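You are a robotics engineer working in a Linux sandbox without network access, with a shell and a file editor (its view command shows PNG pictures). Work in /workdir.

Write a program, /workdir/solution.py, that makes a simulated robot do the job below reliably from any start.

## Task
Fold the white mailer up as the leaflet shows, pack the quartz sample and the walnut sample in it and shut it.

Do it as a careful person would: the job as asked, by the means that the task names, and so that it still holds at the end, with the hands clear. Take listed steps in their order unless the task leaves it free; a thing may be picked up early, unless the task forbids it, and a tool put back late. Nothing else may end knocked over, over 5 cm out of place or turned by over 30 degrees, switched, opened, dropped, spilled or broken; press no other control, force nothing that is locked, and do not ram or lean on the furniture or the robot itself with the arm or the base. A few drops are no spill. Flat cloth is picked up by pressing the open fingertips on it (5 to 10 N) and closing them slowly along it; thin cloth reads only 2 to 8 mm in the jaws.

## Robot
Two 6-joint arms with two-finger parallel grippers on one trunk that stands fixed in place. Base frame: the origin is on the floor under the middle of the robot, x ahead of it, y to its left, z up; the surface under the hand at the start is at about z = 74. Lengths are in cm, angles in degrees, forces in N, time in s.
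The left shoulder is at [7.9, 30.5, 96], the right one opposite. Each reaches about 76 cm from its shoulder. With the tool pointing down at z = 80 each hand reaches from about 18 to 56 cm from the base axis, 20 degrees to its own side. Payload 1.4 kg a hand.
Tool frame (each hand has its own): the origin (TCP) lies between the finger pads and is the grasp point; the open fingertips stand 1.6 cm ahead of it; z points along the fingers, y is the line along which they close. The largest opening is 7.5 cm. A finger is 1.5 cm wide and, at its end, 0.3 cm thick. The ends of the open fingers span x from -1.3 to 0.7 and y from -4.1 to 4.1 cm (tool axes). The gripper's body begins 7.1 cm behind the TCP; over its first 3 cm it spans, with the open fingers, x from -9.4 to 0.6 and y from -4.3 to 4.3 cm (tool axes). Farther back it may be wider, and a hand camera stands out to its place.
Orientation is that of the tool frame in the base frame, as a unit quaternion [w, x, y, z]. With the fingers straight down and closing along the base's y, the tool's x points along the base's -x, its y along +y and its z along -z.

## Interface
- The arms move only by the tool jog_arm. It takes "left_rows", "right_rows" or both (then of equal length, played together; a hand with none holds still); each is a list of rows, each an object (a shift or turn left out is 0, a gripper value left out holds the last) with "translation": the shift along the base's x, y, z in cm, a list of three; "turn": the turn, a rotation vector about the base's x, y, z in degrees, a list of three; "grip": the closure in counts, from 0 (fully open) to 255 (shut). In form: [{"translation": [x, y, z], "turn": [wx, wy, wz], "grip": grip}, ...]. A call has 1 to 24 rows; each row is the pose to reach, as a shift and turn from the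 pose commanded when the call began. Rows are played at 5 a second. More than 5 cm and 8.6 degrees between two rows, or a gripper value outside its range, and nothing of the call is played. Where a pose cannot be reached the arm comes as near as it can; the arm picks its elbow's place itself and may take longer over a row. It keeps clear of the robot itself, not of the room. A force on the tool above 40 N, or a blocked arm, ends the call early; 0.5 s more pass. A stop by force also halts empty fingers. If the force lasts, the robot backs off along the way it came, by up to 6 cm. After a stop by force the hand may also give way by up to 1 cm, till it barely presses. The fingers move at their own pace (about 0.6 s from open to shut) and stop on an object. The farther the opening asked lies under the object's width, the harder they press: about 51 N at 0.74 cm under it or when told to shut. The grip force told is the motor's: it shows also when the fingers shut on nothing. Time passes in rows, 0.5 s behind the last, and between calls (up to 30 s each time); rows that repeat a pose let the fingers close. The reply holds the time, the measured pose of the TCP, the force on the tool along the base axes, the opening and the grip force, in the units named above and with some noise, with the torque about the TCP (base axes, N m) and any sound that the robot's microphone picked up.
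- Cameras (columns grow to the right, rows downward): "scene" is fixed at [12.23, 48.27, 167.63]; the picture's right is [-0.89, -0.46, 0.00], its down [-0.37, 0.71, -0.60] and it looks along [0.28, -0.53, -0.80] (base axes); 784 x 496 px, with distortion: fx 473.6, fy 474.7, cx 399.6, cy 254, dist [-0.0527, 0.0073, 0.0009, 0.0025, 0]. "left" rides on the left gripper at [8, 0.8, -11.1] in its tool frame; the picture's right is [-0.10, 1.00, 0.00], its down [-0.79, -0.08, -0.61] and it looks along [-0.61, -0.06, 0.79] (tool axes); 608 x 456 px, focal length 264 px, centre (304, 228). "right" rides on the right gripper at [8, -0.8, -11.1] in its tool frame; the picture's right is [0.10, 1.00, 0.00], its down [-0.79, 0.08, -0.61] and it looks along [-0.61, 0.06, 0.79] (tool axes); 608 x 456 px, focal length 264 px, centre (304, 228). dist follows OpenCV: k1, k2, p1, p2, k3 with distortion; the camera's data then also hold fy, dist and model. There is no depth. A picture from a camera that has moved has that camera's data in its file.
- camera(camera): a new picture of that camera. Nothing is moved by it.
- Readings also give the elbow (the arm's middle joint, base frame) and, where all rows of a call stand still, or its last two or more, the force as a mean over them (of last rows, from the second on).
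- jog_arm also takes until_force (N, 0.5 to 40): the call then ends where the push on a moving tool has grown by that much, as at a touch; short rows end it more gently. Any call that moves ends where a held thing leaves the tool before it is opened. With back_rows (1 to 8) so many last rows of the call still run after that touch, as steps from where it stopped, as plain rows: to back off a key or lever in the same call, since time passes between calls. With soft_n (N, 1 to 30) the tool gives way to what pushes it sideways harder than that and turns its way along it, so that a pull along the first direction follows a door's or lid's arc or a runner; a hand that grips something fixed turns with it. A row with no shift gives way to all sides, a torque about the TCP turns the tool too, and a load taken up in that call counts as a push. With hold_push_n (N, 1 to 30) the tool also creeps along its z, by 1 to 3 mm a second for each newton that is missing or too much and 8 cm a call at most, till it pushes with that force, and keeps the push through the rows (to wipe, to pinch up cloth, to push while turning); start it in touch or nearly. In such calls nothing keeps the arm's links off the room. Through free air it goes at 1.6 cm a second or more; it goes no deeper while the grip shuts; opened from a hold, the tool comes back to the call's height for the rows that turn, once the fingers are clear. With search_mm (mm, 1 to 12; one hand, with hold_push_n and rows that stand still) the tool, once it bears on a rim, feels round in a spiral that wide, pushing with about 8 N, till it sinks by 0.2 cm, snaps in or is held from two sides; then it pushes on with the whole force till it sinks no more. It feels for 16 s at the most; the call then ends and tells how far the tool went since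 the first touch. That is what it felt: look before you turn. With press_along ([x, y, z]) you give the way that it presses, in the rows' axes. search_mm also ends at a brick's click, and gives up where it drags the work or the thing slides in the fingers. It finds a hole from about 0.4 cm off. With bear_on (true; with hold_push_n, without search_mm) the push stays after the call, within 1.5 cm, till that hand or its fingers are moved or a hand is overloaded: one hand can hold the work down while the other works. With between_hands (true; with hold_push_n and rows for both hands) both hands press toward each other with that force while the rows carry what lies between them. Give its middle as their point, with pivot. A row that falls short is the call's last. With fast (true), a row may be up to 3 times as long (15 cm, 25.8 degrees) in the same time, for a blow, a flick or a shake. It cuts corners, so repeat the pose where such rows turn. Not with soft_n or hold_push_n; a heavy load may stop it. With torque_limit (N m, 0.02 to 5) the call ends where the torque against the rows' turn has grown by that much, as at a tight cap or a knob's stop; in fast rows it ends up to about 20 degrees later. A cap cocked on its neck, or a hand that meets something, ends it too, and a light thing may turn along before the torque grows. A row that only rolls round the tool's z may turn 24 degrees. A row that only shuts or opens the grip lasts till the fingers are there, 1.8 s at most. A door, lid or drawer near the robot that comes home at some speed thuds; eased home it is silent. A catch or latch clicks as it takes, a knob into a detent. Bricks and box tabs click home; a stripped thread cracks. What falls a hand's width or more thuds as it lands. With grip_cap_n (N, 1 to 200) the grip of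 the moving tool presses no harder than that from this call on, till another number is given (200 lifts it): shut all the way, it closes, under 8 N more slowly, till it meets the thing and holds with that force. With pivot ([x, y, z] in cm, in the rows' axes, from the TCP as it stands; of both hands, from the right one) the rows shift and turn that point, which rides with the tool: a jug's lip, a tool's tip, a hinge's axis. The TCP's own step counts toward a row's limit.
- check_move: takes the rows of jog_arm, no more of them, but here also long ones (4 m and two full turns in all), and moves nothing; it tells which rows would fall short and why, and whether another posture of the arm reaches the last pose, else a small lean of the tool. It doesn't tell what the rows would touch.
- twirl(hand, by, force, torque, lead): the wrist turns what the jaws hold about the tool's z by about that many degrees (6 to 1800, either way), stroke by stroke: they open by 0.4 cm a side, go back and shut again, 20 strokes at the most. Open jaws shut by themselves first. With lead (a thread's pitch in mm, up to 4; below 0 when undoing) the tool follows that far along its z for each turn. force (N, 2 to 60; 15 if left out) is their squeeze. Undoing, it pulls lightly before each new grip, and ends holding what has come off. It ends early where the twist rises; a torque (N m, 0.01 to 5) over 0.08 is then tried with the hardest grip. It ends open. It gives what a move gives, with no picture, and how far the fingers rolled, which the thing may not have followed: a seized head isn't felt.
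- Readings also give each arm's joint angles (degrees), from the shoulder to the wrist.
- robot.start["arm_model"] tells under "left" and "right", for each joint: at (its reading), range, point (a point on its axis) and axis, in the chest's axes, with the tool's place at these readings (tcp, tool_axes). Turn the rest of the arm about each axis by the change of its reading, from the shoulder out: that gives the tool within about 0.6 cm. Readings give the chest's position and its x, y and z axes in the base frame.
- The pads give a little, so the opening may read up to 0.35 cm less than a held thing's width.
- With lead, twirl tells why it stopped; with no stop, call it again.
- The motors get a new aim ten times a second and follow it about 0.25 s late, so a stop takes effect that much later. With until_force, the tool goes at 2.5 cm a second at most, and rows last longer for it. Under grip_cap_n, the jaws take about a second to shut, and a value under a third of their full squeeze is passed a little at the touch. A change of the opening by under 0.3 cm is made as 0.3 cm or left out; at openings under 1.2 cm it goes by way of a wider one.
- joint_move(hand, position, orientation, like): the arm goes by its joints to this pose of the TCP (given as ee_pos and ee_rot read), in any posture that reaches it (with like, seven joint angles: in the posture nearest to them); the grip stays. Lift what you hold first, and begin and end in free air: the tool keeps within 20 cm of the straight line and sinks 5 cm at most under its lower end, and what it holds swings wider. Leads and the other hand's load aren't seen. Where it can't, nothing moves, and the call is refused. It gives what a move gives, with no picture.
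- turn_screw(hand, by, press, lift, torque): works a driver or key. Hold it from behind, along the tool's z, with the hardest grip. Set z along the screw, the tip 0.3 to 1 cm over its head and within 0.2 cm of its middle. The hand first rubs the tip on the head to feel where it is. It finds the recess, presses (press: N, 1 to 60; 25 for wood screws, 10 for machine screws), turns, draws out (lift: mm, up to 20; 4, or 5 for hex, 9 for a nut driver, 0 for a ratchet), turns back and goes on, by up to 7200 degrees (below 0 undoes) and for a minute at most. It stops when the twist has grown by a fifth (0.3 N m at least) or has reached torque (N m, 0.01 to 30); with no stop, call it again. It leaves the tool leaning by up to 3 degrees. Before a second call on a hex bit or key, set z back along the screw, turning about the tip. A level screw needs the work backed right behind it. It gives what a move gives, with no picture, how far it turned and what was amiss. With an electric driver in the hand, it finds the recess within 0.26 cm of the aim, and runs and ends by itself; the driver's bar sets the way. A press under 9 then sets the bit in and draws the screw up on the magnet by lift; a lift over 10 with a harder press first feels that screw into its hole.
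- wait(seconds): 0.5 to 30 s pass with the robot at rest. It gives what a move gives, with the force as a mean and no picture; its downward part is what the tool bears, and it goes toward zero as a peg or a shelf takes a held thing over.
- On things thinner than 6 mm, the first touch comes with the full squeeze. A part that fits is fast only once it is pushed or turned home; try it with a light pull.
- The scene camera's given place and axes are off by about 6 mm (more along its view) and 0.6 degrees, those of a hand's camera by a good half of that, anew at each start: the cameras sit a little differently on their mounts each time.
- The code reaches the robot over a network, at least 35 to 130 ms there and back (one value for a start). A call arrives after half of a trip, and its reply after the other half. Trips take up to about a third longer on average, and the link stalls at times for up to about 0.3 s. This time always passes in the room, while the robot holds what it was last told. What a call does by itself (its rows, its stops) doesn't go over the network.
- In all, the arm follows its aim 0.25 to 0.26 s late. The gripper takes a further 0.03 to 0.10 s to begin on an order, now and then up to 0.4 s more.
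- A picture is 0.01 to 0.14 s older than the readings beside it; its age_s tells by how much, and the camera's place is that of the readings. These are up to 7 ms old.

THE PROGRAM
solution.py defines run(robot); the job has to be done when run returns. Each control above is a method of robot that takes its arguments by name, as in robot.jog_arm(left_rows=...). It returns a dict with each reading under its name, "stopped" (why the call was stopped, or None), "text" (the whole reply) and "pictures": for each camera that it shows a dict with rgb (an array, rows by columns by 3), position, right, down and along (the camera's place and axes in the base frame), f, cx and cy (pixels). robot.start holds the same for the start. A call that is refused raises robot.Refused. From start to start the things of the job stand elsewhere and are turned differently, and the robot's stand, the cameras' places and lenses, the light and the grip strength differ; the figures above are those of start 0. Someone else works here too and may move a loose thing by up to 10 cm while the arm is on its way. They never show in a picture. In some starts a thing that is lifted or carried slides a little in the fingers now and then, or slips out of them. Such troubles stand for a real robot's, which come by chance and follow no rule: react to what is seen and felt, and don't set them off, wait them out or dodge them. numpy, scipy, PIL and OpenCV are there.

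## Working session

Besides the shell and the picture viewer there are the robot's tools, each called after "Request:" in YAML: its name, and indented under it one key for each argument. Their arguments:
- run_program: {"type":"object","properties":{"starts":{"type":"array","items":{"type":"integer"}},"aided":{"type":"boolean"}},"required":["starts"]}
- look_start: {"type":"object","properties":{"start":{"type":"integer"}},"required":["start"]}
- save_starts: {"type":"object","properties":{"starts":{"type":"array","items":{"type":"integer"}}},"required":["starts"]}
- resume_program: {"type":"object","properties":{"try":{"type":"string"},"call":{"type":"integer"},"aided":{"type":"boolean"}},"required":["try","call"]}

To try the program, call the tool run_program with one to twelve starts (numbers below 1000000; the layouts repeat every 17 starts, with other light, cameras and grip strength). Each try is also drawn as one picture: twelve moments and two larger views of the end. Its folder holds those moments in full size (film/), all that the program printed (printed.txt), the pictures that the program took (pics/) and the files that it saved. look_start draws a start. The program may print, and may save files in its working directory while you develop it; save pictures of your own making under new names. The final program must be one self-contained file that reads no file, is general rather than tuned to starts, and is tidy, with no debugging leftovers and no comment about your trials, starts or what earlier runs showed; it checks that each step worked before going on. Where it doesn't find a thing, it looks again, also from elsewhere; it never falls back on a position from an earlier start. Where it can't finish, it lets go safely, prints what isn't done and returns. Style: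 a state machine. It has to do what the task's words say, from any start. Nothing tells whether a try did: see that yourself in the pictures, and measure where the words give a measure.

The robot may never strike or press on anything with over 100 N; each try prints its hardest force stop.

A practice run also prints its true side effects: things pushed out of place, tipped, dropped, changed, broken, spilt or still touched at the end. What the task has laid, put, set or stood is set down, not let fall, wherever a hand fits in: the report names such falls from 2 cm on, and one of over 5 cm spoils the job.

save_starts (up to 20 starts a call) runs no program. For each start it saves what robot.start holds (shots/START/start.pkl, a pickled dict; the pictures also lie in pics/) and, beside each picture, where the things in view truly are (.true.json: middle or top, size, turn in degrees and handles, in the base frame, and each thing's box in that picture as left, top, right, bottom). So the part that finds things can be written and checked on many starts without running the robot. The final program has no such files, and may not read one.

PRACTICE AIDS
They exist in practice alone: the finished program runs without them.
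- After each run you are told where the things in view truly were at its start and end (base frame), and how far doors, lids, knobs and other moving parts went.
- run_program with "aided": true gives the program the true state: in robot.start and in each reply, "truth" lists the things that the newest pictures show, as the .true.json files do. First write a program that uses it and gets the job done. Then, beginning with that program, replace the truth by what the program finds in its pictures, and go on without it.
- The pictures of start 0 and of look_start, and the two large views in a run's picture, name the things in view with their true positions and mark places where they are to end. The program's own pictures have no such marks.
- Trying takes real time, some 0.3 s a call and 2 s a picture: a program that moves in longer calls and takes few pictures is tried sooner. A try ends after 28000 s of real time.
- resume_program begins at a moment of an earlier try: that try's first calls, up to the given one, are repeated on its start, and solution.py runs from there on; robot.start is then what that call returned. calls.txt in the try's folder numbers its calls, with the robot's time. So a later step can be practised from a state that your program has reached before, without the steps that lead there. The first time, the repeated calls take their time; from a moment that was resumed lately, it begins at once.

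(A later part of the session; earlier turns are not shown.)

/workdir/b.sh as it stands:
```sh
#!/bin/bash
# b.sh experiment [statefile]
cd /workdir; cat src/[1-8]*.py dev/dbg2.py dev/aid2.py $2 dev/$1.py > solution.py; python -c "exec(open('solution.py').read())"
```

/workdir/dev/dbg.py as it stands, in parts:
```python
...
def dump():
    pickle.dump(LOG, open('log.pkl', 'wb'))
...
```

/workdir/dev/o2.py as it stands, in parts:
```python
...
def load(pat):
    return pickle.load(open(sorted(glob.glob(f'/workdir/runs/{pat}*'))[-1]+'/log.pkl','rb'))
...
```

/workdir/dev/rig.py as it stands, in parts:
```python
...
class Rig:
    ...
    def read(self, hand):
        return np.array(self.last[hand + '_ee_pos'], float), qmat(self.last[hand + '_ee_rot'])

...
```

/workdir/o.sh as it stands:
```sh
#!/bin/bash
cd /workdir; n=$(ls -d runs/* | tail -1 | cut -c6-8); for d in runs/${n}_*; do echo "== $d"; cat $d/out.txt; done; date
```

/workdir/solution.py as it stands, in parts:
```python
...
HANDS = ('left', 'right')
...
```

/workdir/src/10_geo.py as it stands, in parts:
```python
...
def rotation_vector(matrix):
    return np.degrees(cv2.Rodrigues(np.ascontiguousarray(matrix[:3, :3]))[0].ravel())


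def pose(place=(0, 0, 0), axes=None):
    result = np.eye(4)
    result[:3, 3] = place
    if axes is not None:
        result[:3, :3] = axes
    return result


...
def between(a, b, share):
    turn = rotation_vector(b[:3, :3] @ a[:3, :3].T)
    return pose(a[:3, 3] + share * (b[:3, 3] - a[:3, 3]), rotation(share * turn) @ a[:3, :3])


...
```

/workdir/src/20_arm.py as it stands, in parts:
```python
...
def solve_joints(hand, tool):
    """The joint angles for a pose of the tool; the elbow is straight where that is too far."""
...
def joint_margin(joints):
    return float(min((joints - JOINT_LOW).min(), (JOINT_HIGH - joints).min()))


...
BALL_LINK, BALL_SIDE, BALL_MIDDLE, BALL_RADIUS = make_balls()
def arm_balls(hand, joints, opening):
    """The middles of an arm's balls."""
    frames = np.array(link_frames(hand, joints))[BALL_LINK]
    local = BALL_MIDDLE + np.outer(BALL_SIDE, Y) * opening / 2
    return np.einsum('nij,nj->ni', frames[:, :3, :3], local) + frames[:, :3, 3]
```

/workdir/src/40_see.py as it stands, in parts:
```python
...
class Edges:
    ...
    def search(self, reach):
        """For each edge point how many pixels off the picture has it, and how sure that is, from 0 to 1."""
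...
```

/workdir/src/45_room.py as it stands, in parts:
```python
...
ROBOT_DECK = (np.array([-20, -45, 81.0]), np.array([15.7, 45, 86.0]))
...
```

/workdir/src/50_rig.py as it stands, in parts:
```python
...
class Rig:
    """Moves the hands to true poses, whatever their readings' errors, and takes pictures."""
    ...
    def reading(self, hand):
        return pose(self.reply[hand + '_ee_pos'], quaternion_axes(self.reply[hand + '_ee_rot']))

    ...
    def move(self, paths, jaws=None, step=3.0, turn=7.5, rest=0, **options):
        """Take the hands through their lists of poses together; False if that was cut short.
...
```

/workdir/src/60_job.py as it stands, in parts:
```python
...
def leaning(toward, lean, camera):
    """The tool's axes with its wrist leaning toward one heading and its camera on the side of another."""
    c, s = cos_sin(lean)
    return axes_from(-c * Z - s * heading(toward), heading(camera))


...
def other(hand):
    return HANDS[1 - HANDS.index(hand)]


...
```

Request:
run_program:
  starts: [3,11,16]
  aided: true

```text
start 3: the program ran to its end; ended at 140 s after 86 calls; force stops 0; side effects: none; picture: runs/023_start3/film.png
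truly, at the start (base frame, cm): white mailer middle [43.6, -1.7, 74.1], turned -167.0 degrees; quartz sample middle [47.6, 28.5, 74.9], turned 165.0 degrees; white mailer inside top [43.6, -2.1, 74.3], turned -167.0 degrees; walnut sample middle [44.5, -50.4, 74.9], turned -176.0 degrees; white mailer tuck flap middle [49.4, -26.8, 74.1], turned to -0.0 degrees (shut 90.0, open 0.0); white mailer right lid wing middle [36.8, -21.2, 74.1], turned to 0.0 degrees (shut 90.0, open 0.0)
truly, at the end (base frame, cm): white mailer middle [38.3, 4.2, 74.2], turned -173.0 degrees; quartz sample middle [47.6, 28.5, 74.9], turned 165.0 degrees; white mailer inside top [38.3, 3.8, 74.3], turned -173.0 degrees; walnut sample middle [44.5, -50.4, 74.9], turned -176.0 degrees; white mailer back wall middle [39.4, -4.5, 74.2], turned to -0.0 degrees (shut 90.0, open 0.0); white mailer front wall middle [37.2, 12.9, 74.2], turned to -0.0 degrees (shut 90.0, open 0.0); white mailer lid middle [40.5, -13.1, 74.2], turned to 0.0 degrees (shut 90.0, open 0.0); white mailer right back ear middle [27.5, -5.9, 74.2], turned to 0.0 degrees (shut 90.0, open 0.0); white mailer right lid wing middle [29.5, -14.5, 74.2], turned to 0.0 degrees (shut 90.0, open 0.0); white mailer left front ear middle [49.1, 14.3, 74.2], turned to 0.0 degrees (shut 90.0, open 0.0); white mailer right front ear middle [25.3, 11.3, 74.2], turned to 0.0 degrees (shut 90.0, open 0.0); white mailer right outer wall middle [25.4, 2.6, 74.2], turned to 0.0 degrees (shut 90.0, open 0.0); white mailer left back ear middle [51.3, -2.9, 74.2], turned to 0.0 degrees (shut 90.0, open 0.0); white mailer left lid wing middle [51.4, -11.7, 74.2], turned to 0.0 degrees (shut 90.0, open 0.0); white mailer tuck flap middle [41.5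, -21.3, 74.2], turned to 0.0 degrees (shut 90.0, open 0.0); white mailer left outer wall middle [51.2, 5.9, 74.2], turned to 0.0 degrees (shut 90.0, open 0.0)
truly, parts that move: white mailer tuck flap turns from 90 (shut) to 0 (open) degrees: -0 at the start, -0 to -0 on the way, 0 at the end; white mailer right lid wing turns from 90 (shut) to 0 (open) degrees: 0 at the start, 0 to 0 on the way, 0 at the end; white mailer right back ear turns from 90 (shut) to 0 (open) degrees: 0 at the start, 0 to 0 on the way, 0 at the end; white mailer lid turns from 90 (shut) to 0 (open) degrees: -0 at the start, -0 to -0 on the way, 0 at the end; white mailer right inner wall turns from 90 (shut) to 0 (open) degrees: -0 at the start, -0 to -0 on the way, -0 at the end; white mailer right wall top turns from 90 (shut) to 0 (open) degrees: -0 at the start, -0 to -0 on the way, -0 at the end; white mailer back wall turns from 90 (shut) to 0 (open) degrees: -0 at the start, -0 to -0 on the way, -0 at the end; white mailer right outer wall turns from 90 (shut) to 0 (open) degrees: -0 at the start, -0 to -0 on the way, 0 at the end

start 11: the program ran to its end; ended at 119 s after 57 calls; force stops 0; side effects: none; picture: runs/023_start11/film.png
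truly, at the start (base frame, cm): white mailer middle [38.2, -2.2, 74.1], turned -173.0 degrees; quartz sample middle [35.7, 31.2, 74.9], turned -27.0 degrees; white mailer inside top [38.2, -2.6, 74.3], turned -173.0 degrees; walnut sample middle [42.3, -41.6, 74.9], turned 35.0 degrees; white mailer right front ear middle [25.2, 4.9, 74.1], turned to -0.0 degrees (shut 90.0, open 0.0); white mailer right back ear middle [27.3, -12.3, 74.1], turned to 0.0 degrees (shut 90.0, open 0.0); white mailer right outer wall middle [25.3, -3.8, 74.1], turned to -0.0 degrees (shut 90.0, open 0.0); white mailer right lid wing middle [29.3, -20.9, 74.1], turned to 0.0 degrees (shut 90.0, open 0.0); white mailer front wall middle [37.1, 6.5, 74.1], turned to 0.0 degrees (shut 90.0, open 0.0); white mailer back wall middle [39.2, -11.0, 74.1], turned to -0.0 degrees (shut 90.0, open 0.0); white mailer right wall top middle [21.8, -4.2, 74.1], turned to -0.0 degrees (shut 90.0, open 0.0); white mailer right inner wall middle [18.4, -4.6, 74.1], turned to -0.0 degrees (shut 90.0, open 0.0); white mailer lid middle [40.3, -19.6, 74.1], turned to -0.0 degrees (shut 90.0, open 0.0); white mailer tuck flap middle [41.2, -27.8, 74.1], turned to -0.0 degrees (shut 90.0, open 0.0); white mailer left back ear middle [51.1, -9.4, 74.1], turned to 0.0 degrees (shut 90.0, open 0.0); white mailer left lid wing middle [51.2, -18.3, 74.1], turned to 0.0 degrees (shut 90.0, open 0.0)
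truly, at the end (base frame, cm): white mailer middle [34.9, 3.6, 74.2], turned -176.0 degrees; quartz sample middle [35.7, 31.2, 74.9], turned -27.0 degrees; white mailer inside top [34.9, 3.2, 74.3], turned -176.0 degrees; walnut sample middle [42.3, -41.6, 74.9], turned 35.0 degrees; white mailer right inner wall middle [15.0, 2.2, 74.2], turned to 0.0 degrees (shut 90.0, open 0.0); white mailer right wall top middle [18.5, 2.4, 74.2], turned to -0.0 degrees (shut 90.0, open 0.0); white mailer right outer wall middle [21.9, 2.7, 74.2], turned to 0.0 degrees (shut 90.0, open 0.0); white mailer right back ear middle [23.6, -5.9, 74.2], turned to 0.1 degrees (shut 90.0, open 0.0); white mailer front wall middle [34.3, 12.4, 74.2], turned to -0.0 degrees (shut 90.0, open 0.0); white mailer left front ear middle [46.3, 13.1, 74.2], turned to 0.0 degrees (shut 90.0, open 0.0); white mailer right front ear middle [22.3, 11.4, 74.2], turned to 0.0 degrees (shut 90.0, open 0.0); white mailer right lid wing middle [25.2, -14.6, 74.2], turned to 0.1 degrees (shut 90.0, open 0.0); white mailer back wall middle [35.5, -5.2, 74.2], turned to -0.0 degrees (shut 90.0, open 0.0); white mailer left outer wall middle [47.9, 4.6, 74.2], turned to 0.0 degrees (shut 90.0, open 0.0); white mailer left wall top middle [51.4, 4.8, 74.2], turned to 0.0 degrees (shut 90.0, open 0.0); white mailer lid middle [36.2, -13.8, 74.2], turned to 0.0 degrees (shut 90.0, open 0.0)
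truly, parts that move: white mailer right front ear turns from 90 (shut) to 0 (open) degrees: -0 at the start, -0 to -0 on the way, 0 at the end; white mailer right back ear turns from 90 (shut) to 0 (open) degrees: 0 at the start, 0 to 0.1 on the way, 0.1 at the end; white mailer right outer wall turns from 90 (shut) to 0 (open) degrees: -0 at the start, -0 to -0 on the way, 0 at the end; white mailer right lid wing turns from 90 (shut) to 0 (open) degrees: 0 at the start, 0 to 0.1 on the way, 0.1 at the end; white mailer front wall turns from 90 (shut) to 0 (open) degrees: 0 at the start, 0 to 0 on the way, -0 at the end; white mailer back wall turns from 90 (shut) to 0 (open) degrees: -0 at the start, -0 to -0 on the way, -0 at the end; white mailer right wall top turns from 90 (shut) to 0 (open) degrees: -0 at the start, -0 to -0 on the way, -0 at the end; white mailer right inner wall turns from 90 (shut) to 0 (open) degrees: -0 at the start, -0 to -0 on the way, 0 at the end

start 16: the program ran to its end; ended at 151 s after 86 calls; force stops 0; side effects: none; picture: runs/023_start16/film.png
truly, at the start (base frame, cm): white mailer middle [49.9, -3.8, 74.1], turned 6.0 degrees; quartz sample middle [33.2, 24.8, 74.9], turned -59.0 degrees; white mailer inside top [49.9, -3.4, 74.3], turned 6.0 degrees; walnut sample middle [42.0, -31.1, 74.9], turned 116.0 degrees; white mailer tuck flap middle [47.1, 21.8, 74.1], turned to -0.0 degrees (shut 90.0, open 0.0); white mailer left lid wing middle [37.0, 12.4, 74.1], turned to 0.0 degrees (shut 90.0, open 0.0); white mailer lid middle [48.0, 13.6, 74.1], turned to -0.0 degrees (shut 90.0, open 0.0)
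truly, at the end (base frame, cm): white mailer middle [38.8, -4.1, 74.2], turned -11.0 degrees; quartz sample middle [31.2, 25.5, 74.9], turned -68.0 degrees; white mailer inside top [38.8, -3.8, 74.3], turned -11.0 degrees; walnut sample middle [42.0, -31.1, 74.9], turned 116.0 degrees; white mailer front wall middle [37.1, -12.8, 74.2], turned to -0.0 degrees (shut 90.0, open 0.0); white mailer back wall middle [40.4, 4.5, 74.1], turned to 0.0 degrees (shut 90.0, open 0.0); white mailer lid middle [42.1, 13.0, 74.2], turned to 0.1 degrees (shut 90.0, open 0.0); white mailer left back ear middle [28.6, 6.6, 74.2], turned to 0.1 degrees (shut 90.0, open 0.0); white mailer left lid wing middle [31.2, 15.1, 74.2], turned to 0.1 degrees (shut 90.0, open 0.0); white mailer right front ear middle [48.9, -14.9, 74.2], turned to 0.0 degrees (shut 90.0, open 0.0); white mailer left outer wall middle [26.0, -1.7, 74.2], turned to -0.0 degrees (shut 90.0, open 0.0); white mailer left front ear middle [25.3, -10.4, 74.2], turned to 0.1 degrees (shut 90.0, open 0.0); white mailer right outer wall middle [51.5, -6.6, 74.2], turned to 0.0 degrees (shut 90.0, open 0.0); white mailer tuck flap middle [43.6, 21.1, 74.2], turned to 0.0 degrees (shut 90.0, open 0.0); white mailer right back ear middle [52.2, 2.1, 74.2], turned to 0.0 degrees (shut 90.0, open 0.0); white mailer left wall top middle [22.6, -1.0, 74.2], turned to -0.0 degrees (shut 90.0, open 0.0)
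truly, parts that move: white mailer tuck flap turns from 90 (shut) to 0 (open) degrees: -0 at the start, -0 to -0 on the way, 0 at the end; white mailer left lid wing turns from 90 (shut) to 0 (open) degrees: 0 at the start, 0 to 0.1 on the way, 0.1 at the end; white mailer lid turns from 90 (shut) to 0 (open) degrees: -0 at the start, -0 to 0.1 on the way, 0.1 at the end; white mailer left front ear turns from 90 (shut) to 0 (open) degrees: -0 at the start, -0 to 0.1 on the way, 0.1 at the end; white mailer left inner wall turns from 90 (shut) to 0 (open) degrees: 0 at the start, 0 to 0 on the way, 0 at the end; white mailer left wall top turns from 90 (shut) to 0 (open) degrees: 0 at the start, 0 to 0 on the way, -0 at the end; white mailer front wall turns from 90 (shut) to 0 (open) degrees: 0 at the start, 0 to 0 on the way, -0 at the end; white mailer left outer wall turns from 90 (shut) to 0 (open) degrees: -0 at the start, -0 to -0 on the way, -0 at the end
```

```bash
cd /workdir; ./o.sh
```

```text
== runs/023_start11
[[-1.3 -0.7  0.5 -3.1  0.2  1.1 -0.7 -0.2 -0.1 -0.  -0.2  0. ]
 [-1.7 -0.1  0.8  0.2 -0.3  1.5 -0.3  0.   0.5  0.1  0.2  0.2]]
      seen [36.3  1.7 74.2] y-176.5  ['179/180', '126/130', '121/154']
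[44 t=102] seen: [35.7, 2.4, 74.2] y-175.0 t0 
      seen [35.5  2.9 74.2] y-177.2  ['173/174', '126/133', '106/151']
[52 t=112] seen: [34.9, 3.6, 74.2] y-176.0 t0 
SAVE 52
   ! 54 None {'right hand out of reach, approached as far as the arm can': "row 12 (row 12: the arm would meet the robot's body; short by 0.8 cm and 2.0 degrees)"}
FAIL Setback('a move was cut short') ['pinch_test:1049', 'go:786', 'move:790']
== runs/023_start16
[[ 0.6  0.1  0.2  0.2 -2.   4.2  0.   0.1 -0.3 -0.1  0.1  0. ]
 [ 0.3  0.1  0.6  0.1 -1.6 -1.3  0.  -0.1 -0.5  0.1  0.  -0. ]]
      seen [41.9 -5.3 74.2] y-6.7  ['182/183', '202/208', '142/160']
[43 t=101] seen: [42.2, -5.1, 74.2] y-7.0 t0 
      seen [39.6 -4.7 74.2] y-9.6  ['154/155', '169/170', '138/158']
[51 t=112] seen: [39.8, -4.5, 74.2] y-9.0 t0 
      seen [39.2 -4.5 74.2] y-9.9  ['150/152', '169/169', '137/157']
[59 t=122] seen: [39.5, -4.3, 74.2] y-10.0 t0 
      seen [38.9 -4.4 74.2] y-10.3  ['150/150', '166/166', '135/157']
[67 t=132] seen: [39.2, -4.2, 74.2] y-10.0 t0 
      seen [38.6 -4.4 74.2] y-11.0  ['147/149', '168/168', '135/157']
[75 t=141] seen: [38.8, -4.2, 74.2] y-11.0 t0 
      seen [38.5 -4.4 74.2] y-11.0  ['147/149', '166/166', '135/157']
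[83 t=150] seen: [38.8, -4.1, 74.2] y-11.0 t0 
FAIL Setback('the blank will not slide into place') ['drag:857']
== runs/023_start3
[[-1.1  0.   0.2 -1.6 -0.4 -1.6 -0.3 -0.4  0.4  0.3  0.1  0.7]
 [-1.9  0.2  0.5  1.   0.1  3.   0.   0.  -0.1  0.2 -0.2  0.2]]
      seen [40.1  1.9 74.2] y-171.0  ['180/182', '122/124', '115/135']
[43 t=91] seen: [39.8, 2.7, 74.2] y-170.0 t0 
      seen [39.1  3.1 74.2] y-172.9  ['175/175', '131/137', '123/143']
[51 t=101] seen: [38.8, 3.8, 74.2] y-171.0 t0 
      seen [39.   3.2 74.2] y-173.1  ['173/174', '131/137', '123/142']
[59 t=110] seen: [38.8, 3.9, 74.2] y-172.0 t0 
      seen [38.7  3.4 74.2] y-173.7  ['170/171', '131/138', '121/145']
[67 t=120] seen: [38.4, 4.1, 74.2] y-172.0 t0 
      seen [38.6  3.5 74.2] y-174.0  ['171/171', '129/135', '122/144']
[75 t=130] seen: [38.4, 4.2, 74.2] y-173.0 t0 
      seen [38.5  3.5 74.2] y-174.2  ['169/170', '127/135', '123/147']
[83 t=139] seen: [38.3, 4.2, 74.2] y-173.0 t0 
FAIL Setback('the blank will not slide into place') ['drag:857']
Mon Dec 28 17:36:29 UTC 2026
```

```bash
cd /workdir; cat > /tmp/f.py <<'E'
exec(open('/workdir/dev/o2.py').read())
L=load(sys.argv[1])
for e in L[int(sys.argv[2]):int(sys.argv[3])]:
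    r=e['reply']
    if e['kind']!='jog_arm': continue
    nxt=[x for x in L if x['n']==e['n']+1][0]
    print(e['n'],*[f"{h[0]} p{np.array(r[h+'_ee_pos'])} lag{(nxt['command'][h][:3,3]-r[h+'_ee_pos']).round(1)} F{np.array(r[h+'_contact_force']).round()}" for h in HANDS],[(t['centre'][:2],t['yaw']) for t in r['truth'] if t['name']=='white mailer'])
E
python /tmp/f.py 023_start16 36 57
```

```text
36 l p[44.22  5.27 78.52] lag[-0.1 -0.   0.1] F[-3.  2.  0.] r p[ 26.18 -43.79  94.01] lag[-0.2 -0.2 -0. ] F[ 2.  0. -0.] [([49.9, -3.8], 6.0)]
37 l p[44.22  5.25 78.51] lag[-0.1 -0.   0.1] F[-1.  1.  1.] r p[ 44.99 -13.27  78.77] lag[0.1 0.1 0.1] F[-2.  0.  0.] [([49.9, -3.8], 6.0)]
38 l p[44.13  5.22 75.98] lag[-0.  -0.  -0.4] F[-0.  0.  6.] r p[ 45.11 -13.17  76.1 ] lag[ 0.   0.  -0.3] F[-3. -1.  5.] [([49.9, -3.8], 6.0)]
39 l p[33.61  5.83 78.38] lag[-0.  -0.1  0.2] F[-2.  2. -1.] r p[ 32.57 -12.62  78.74] lag[ 0.1 -0.   0. ] F[-1. -1. -1.] [([42.2, -5.1], -7.0)]
40 l p[33.15  7.32 89.03] lag[ 0.2 -0.   0.3] F[-0. -1. -2.] r p[ 31.87 -15.47  88.97] lag[-0.1  0.1  0.2] F[-0.  1. -1.] [([42.2, -5.1], -7.0)]
44 l p[42.36  3.73 78.63] lag[ 0.1  0.1 -0.1] F[-2.  2.  1.] r p[ 31.89 -15.46  88.99] lag[-0.1  0.1  0.2] F[-1.  1. -1.] [([42.2, -5.1], -7.0)]
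45 l p[42.37  3.73 78.62] lag[ 0.1  0.1 -0.1] F[-2.  1.  1.] r p[ 41.5  -14.14  78.92] lag[ 0.1 -0.1 -0.1] F[-2.  1.  1.] [([42.2, -5.1], -7.0)]
46 l p[42.31  3.79 75.99] lag[ 0.2  0.  -0.4] F[-1.  0.  7.] r p[ 41.63 -14.14  76.06] lag[-0.  -0.  -0.2] F[-1. -1.  3.] [([42.2, -5.1], -7.0)]
47 l p[37.61  5.28 78.32] lag[-0.1 -0.1  0.2] F[ 0.  0. -2.] r p[ 38.72 -12.98  78.67] lag[-0.   0.1  0.2] F[ 1.  0. -2.] [([39.8, -4.5], -9.0)]
48 l p[37.1   6.94 89.07] lag[ 0.1 -0.2  0.3] F[-1.  1. -2.] r p[ 37.98 -14.43  89.53] lag[0.  0.1 0.1] F[-0.  1. -1.] [([39.8, -4.5], -9.0)]
52 l p[40.24  4.51 78.64] lag[ 0.1 -0.1 -0.1] F[ 2. -1. -1.] r p[ 38.   -14.43  89.54] lag[-0.   0.1  0.1] F[-0.  1. -1.] [([39.8, -4.5], -9.0)]
53 l p[40.23  4.52 78.63] lag[ 0.1 -0.1 -0.1] F[ 1. -1.  0.] r p[ 39.1  -13.61  78.99] lag[-0.1  0.1 -0.2] F[1. 0. 1.] [([39.8, -4.5], -9.0)]
54 l p[40.29  4.5  75.99] lag[ 0.  -0.1 -0.4] F[-1.  2.  6.] r p[ 39.05 -13.53  76.05] lag[-0.1  0.  -0.2] F[ 0. -1.  2.] [([39.8, -4.5], -9.0)]
55 l p[37.21  5.41 78.49] lag[ 0.1 -0.3  0.1] F[ 2.  0. -1.] r p[ 38.88 -13.03  78.59] lag[0.  0.2 0.3] F[ 0. -0. -1.] [([39.5, -4.3], -10.0)]
56 l p[36.84  6.77 89.36] lag[ 0.1 -0.1  0. ] F[ 0. -1. -2.] r p[ 38.26 -14.47  89.44] lag[-0.   0.2  0.2] F[ 0.  1. -2.] [([39.5, -4.3], -10.0)]
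```

```bash
cd /workdir; cat > dev/c3.py <<'E'
def main(robot):
    g = Rig(robot); robot.rig = g; rng = np.random.default_rng(0); D = []
    def probe(h, goal):
        a = g.command[h]; P = [between(a, goal, k/24) for k in range(1, 25)]
        r = robot.r.check_move(**{h+'_rows': [{'translation': (p[:3,3]-a[:3,3]).tolist(), 'turn': rotation_vector(p[:3,:3]@a[:3,:3].T).tolist()} for p in P]})
        D.append((h, P, r['text'], g.reading(other(h))))
    for lean, toward, cam, y in ((0,0,90,-8),(0,0,180,-8),(35,0,90,-4),(50,-90,180,-12),(25,180,180,-10),(30,-30,0,-22)):
        S = pose((38, y, 80), leaning(toward, lean, cam))
        if joint_margin(solve_joints('right', S)) < 0: continue
        g.move({'right': [pose((36,-20,92), g.target['right'][:3,:3]), S]})
        for z in (73, 77, 81, 86): probe('right', pose((16 if z < 75 else 12, y, z + (6 if z<75 else 0)), S[:3,:3]))
        g.move({'right': [pose((36,-20,92), leaning(0,0,180))]})
    g.move({'left': [pose((38, 8, 82), leaning(0,0,180))]})
    for lean, toward, cam in ((0,0,180),(0,0,90),(30,-90,180),(25,180,180),(0,0,-100)):
        S = pose((38, -22, 82), leaning(toward, lean, cam)); g.move({'right': [S]})
        for dx in (-10, 0, 8): probe('right', pose((38+dx, 6, 82), S[:3,:3]))
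    pickle.dump(D, open('probe.pkl', 'wb'))
E
./b.sh c3
```

```text
(no output)
```

Request:
run_program:
  starts: [8]
  aided: true

```text
start 8: the program ran to its end; ended at 31 s after 39 calls; force stops 0; side effects: none; picture: runs/024_start8/film.png
truly, at the start (base frame, cm): white mailer middle [45.5, -9.2, 74.1], turned -124.0 degrees; quartz sample middle [55.4, 28.0, 74.9], turned -78.0 degrees; white mailer inside top [45.8, -9.4, 74.3], turned -124.0 degrees; walnut sample middle [43.3, -39.7, 74.9], turned -2.0 degrees; white mailer right inner wall middle [34.3, -25.7, 74.1], turned to 0.0 degrees (shut 90.0, open 0.0); white mailer right wall top middle [36.2, -22.8, 74.1], turned to 0.0 degrees (shut 90.0, open 0.0); white mailer right outer wall middle [38.2, -19.9, 74.1], turned to -0.0 degrees (shut 90.0, open 0.0); white mailer right back ear middle [45.9, -24.0, 74.1], turned to 0.0 degrees (shut 90.0, open 0.0); white mailer right front ear middle [31.6, -14.3, 74.1], turned to -0.0 degrees (shut 90.0, open 0.0); white mailer right lid wing middle [53.8, -28.1, 74.1], turned to 0.0 degrees (shut 90.0, open 0.0)
truly, at the end (base frame, cm): white mailer middle [45.5, -9.2, 74.1], turned -124.0 degrees; quartz sample middle [55.4, 28.0, 74.9], turned -78.0 degrees; white mailer inside top [45.8, -9.4, 74.3], turned -124.0 degrees; walnut sample middle [43.3, -39.7, 74.9], turned -2.0 degrees; white mailer right wall top middle [36.2, -22.8, 74.1], turned to 0.0 degrees (shut 90.0, open 0.0); white mailer right outer wall middle [38.2, -19.9, 74.1], turned to -0.0 degrees (shut 90.0, open 0.0); white mailer right inner wall middle [34.3, -25.7, 74.1], turned to 0.0 degrees (shut 90.0, open 0.0); white mailer left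 front ear middle [45.0, 5.6, 74.1], turned to -0.0 degrees (shut 90.0, open 0.0); white mailer right back ear middle [45.9, -24.0, 74.1], turned to 0.0 degrees (shut 90.0, open 0.0); white mailer right front ear middle [31.6, -14.3, 74.1], turned to -0.0 degrees (shut 90.0, open 0.0); white mailer front wall middle [38.2, -4.3, 74.1], turned to 0.0 degrees (shut 90.0, open 0.0); white mailer left outer wall middle [52.7, 1.6, 74.1], turned to -0.0 degrees (shut 90.0, open 0.0); white mailer left wall top middle [54.7, 4.5, 74.1], turned to 0.0 degrees (shut 90.0, open 0.0); white mailer back wall middle [52.8, -14.1, 74.1], turned to -0.0 degrees (shut 90.0, open 0.0); white mailer right lid wing middle [53.8, -28.1, 74.1], turned to 0.0 degrees (shut 90.0, open 0.0); white mailer left inner wall middle [56.6, 7.4, 74.1], turned to 0.0 degrees (shut 90.0, open 0.0)
truly, parts that move: white mailer right inner wall turns from 90 (shut) to 0 (open) degrees: 0 at the start, 0 to 0 on the way, 0 at the end; white mailer right wall top turns from 90 (shut) to 0 (open) degrees: 0 at the start, 0 to 0 on the way, 0 at the end; white mailer right outer wall turns from 90 (shut) to 0 (open) degrees: -0 at the start, -0 to -0 on the way, -0 at the end; white mailer right back ear turns from 90 (shut) to 0 (open) degrees: 0 at the start, 0 to 0 on the way, 0 at the end; white mailer right front ear turns from 90 (shut) to 0 (open) degrees: -0 at the start, -0 to -0 on the way, -0 at the end; white mailer right lid wing turns from 90 (shut) to 0 (open) degrees: 0 at the start, 0 to 0 on the way, 0 at the end; white mailer front wall turns from 90 (shut) to 0 (open) degrees: 0 at the start, 0 to 0 on the way, 0 at the end; white mailer left front ear turns from 90 (shut) to 0 (open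) degrees: -0 at the start, -0 to -0 on the way, -0 at the end
```

```bash
cd /workdir; ./o.sh; cat > /tmp/g.py <<'E'
exec(open('/workdir/dev/o2.py').read())
import re
D=pickle.load(open(glob.glob('/workdir/runs/024*')[0]+'/probe.pkl','rb'))
print(D[0][2][:400])
for h,P,t,O in D:
    m=re.search(r'row (\d+): ([^;]*)',t)
    if not m: print('ok',P[-1][:3,3]); continue
    k=int(m.group(1))-1; s=''
    for p in P[max(k-1,0):k+1]:
        b=arm_balls(h,solve_joints(h,p),7.5); o=arm_balls('left',solve_joints('left',O),7.5)
        d=np.linalg.norm(np.maximum(np.maximum(ROBOT_DECK[0]-b,b-ROBOT_DECK[1]),0),axis=-1)-BALL_RADIUS; a=np.linalg.norm(b[:,None]-o,axis=2)-BALL_RADIUS-BALL_RADIUS[:,None]
        s+=f' | deck {d.min():.1f} {b[d.argmin()].round()} arm {a.min():.1f}'
    print(k,m.group(2)[:42],s)
E
python /tmp/g.py
```

```text
== runs/024_start8
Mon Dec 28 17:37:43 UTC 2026
right hand would fall short: row 24 (row 24: the arm would meet the robot's body; short by 1.1 cm and 0.0 degrees; no clear posture reaches the last pose from here)
23 the arm would meet the robot's body  | deck 0.4 [ 18. -13.  85.] arm 30.0 | deck -0.5 [ 17. -13.  85.] arm 29.5
19 the arm would meet the robot's body  | deck 0.9 [ 18. -13.  84.] arm 30.4 | deck -0.2 [ 17. -13.  84.] arm 29.8
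19 the arm would meet the robot's body  | deck 1.0 [ 18. -12.  82.] arm 30.2 | deck -0.1 [ 16. -12.  82.] arm 29.6
19 the arm would meet the robot's body  | deck 1.0 [ 18. -12.  86.] arm 30.1 | deck -0.1 [ 16. -12.  86.] arm 29.6
13 the arm would meet the robot's body  | deck -0.0 [ 17. -21.  87.] arm 41.4 | deck -0.7 [ 16. -21.  87.] arm 41.1
10 the arm would meet the robot's body  | deck 0.6 [ 18. -21.  87.] arm 42.1 | deck -0.4 [ 17. -21.  87.] arm 41.7
12 the arm would meet the robot's body  | deck 0.3 [ 16. -21.  88.] arm 40.7 | deck 0.2 [ 15. -21.  88.] arm 40.3
19 the arm would meet the robot's body  | deck 0.9 [ 18. -20.  85.] arm 37.1 | deck -0.2 [ 17. -20.  85.] arm 36.8
9 the arm would meet the robot's body  | deck -0.7 [ 17. -10.  87.] arm 35.5 | deck -1.1 [ 16. -10.  87.] arm 34.9
7 the arm would meet the robot's body  | deck -0.5 [ 17. -10.  87.] arm 35.9 | deck -1.5 [ 16. -10.  86.] arm 35.2
17 the arm would meet the robot's body  | deck -0.0 [  7. -10.  88.] arm 29.5 | deck -0.4 [16. -5. 87.] arm 29.0
19 the arm would meet the robot's body  | deck 0.5 [ 17. -14.  87.] arm 28.6 | deck -0.5 [ 16. -14.  86.] arm 28.2
15 the arm would meet the other arm  | deck 7.1 [  8. -28.  98.] arm -0.2 | deck 7.1 [  8. -28.  98.] arm -1.4
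13 the arm would meet the other arm  | deck 7.0 [  9. -28.  97.] arm 1.5 | deck 6.9 [  9. -28.  97.] arm 0.3
16 the arm would meet the other arm  | deck 6.5 [  9. -28.  97.] arm -1.6 | deck 6.4 [  9. -28.  97.] arm -2.3
10 joint 6 at its end (1 is at the shoulder)  | deck 7.4 [  8. -29.  98.] arm 5.4 | deck 7.4 [  8. -29.  98.] arm 4.9
12 joint 6 at its end (1 is at the shoulder)  | deck 7.2 [  9. -29.  98.] arm 2.0 | deck 7.2 [  9. -28.  98.] arm 1.2
14 joint 6 at its end (1 is at the shoulder)  | deck 7.0 [  9. -28.  98.] arm -0.4 | deck 7.0 [  9. -28.  98.] arm -1.6
ok [28.  6. 82.]
20 the arm would meet the other arm  | deck 7.0 [  9. -28.  98.] arm -2.4 | deck 7.0 [  9. -28.  97.] arm -1.7
23 the arm would meet the other arm  | deck 6.5 [  9. -28.  97.] arm -2.0 | deck 6.4 [  9. -28.  97.] arm -2.3
ok [28.  6. 82.]
16 the arm would meet the other arm  | deck 7.2 [  8. -28.  98.] arm -1.3 | deck 7.2 [  8. -28.  98.] arm -2.2
14 the arm would meet the other arm  | deck 7.2 [  9. -28.  98.] arm 0.8 | deck 7.1 [  9. -28.  98.] arm -0.4
13 the arm would meet the other arm  | deck 7.2 [  8. -28.  98.] arm -0.0 | deck 7.1 [  8. -28.  98.] arm -1.2
11 the arm would meet the other arm  | deck 7.1 [  9. -28.  98.] arm 0.4 | deck 7.0 [  9. -28.  98.] arm -0.6
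9 the arm would meet the other arm  | deck 7.0 [  9. -28.  98.] arm 1.8 | deck 7.0 [  9. -28.  97.] arm 0.6cat: runs/024_start8/out.txt: No such file or directory
```

```bash
cd /workdir && ls && ls src dev && wc -l src/* dev/*.py
```

```text
b.sh
dev
o.sh
pics
runs
shots
solution.py
src
start0
dev:
aid.py
aid2.py
base.py
c1.py
c2.py
c3.py
cam.py
dbg.py
dbg2.py
e1.py
e2.py
e3.py
e4.py
e5.py
kin.py
lab.py
lab2.py
mont.py
o2.py
off.py
rig.py
shape.py
sim.py

src:
10_geo.py
20_arm.py
30_mailer.py
40_see.py
45_room.py
50_rig.py
60_job.py
65_drag.py
70_walls.py
   91 src/10_geo.py
   71 src/20_arm.py
  129 src/30_mailer.py
  228 src/40_see.py
   76 src/45_room.py
  104 src/50_rig.py
  141 src/60_job.py
   58 src/65_drag.py
   75 src/70_walls.py
   16 dev/aid.py
   28 dev/aid2.py
   17 dev/base.py
   29 dev/c1.py
   32 dev/c2.py
   17 dev/c3.py
   23 dev/cam.py
   39 dev/dbg.py
   35 dev/dbg2.py
   45 dev/e1.py
   14 dev/e2.py
   16 dev/e3.py
   21 dev/e4.py
   12 dev/e5.py
   37 dev/kin.py
   25 dev/lab.py
   26 dev/lab2.py
   10 dev/mont.py
   27 dev/o2.py
   12 dev/off.py
   70 dev/rig.py
   40 dev/shape.py
  147 dev/sim.py
 1711 total
```

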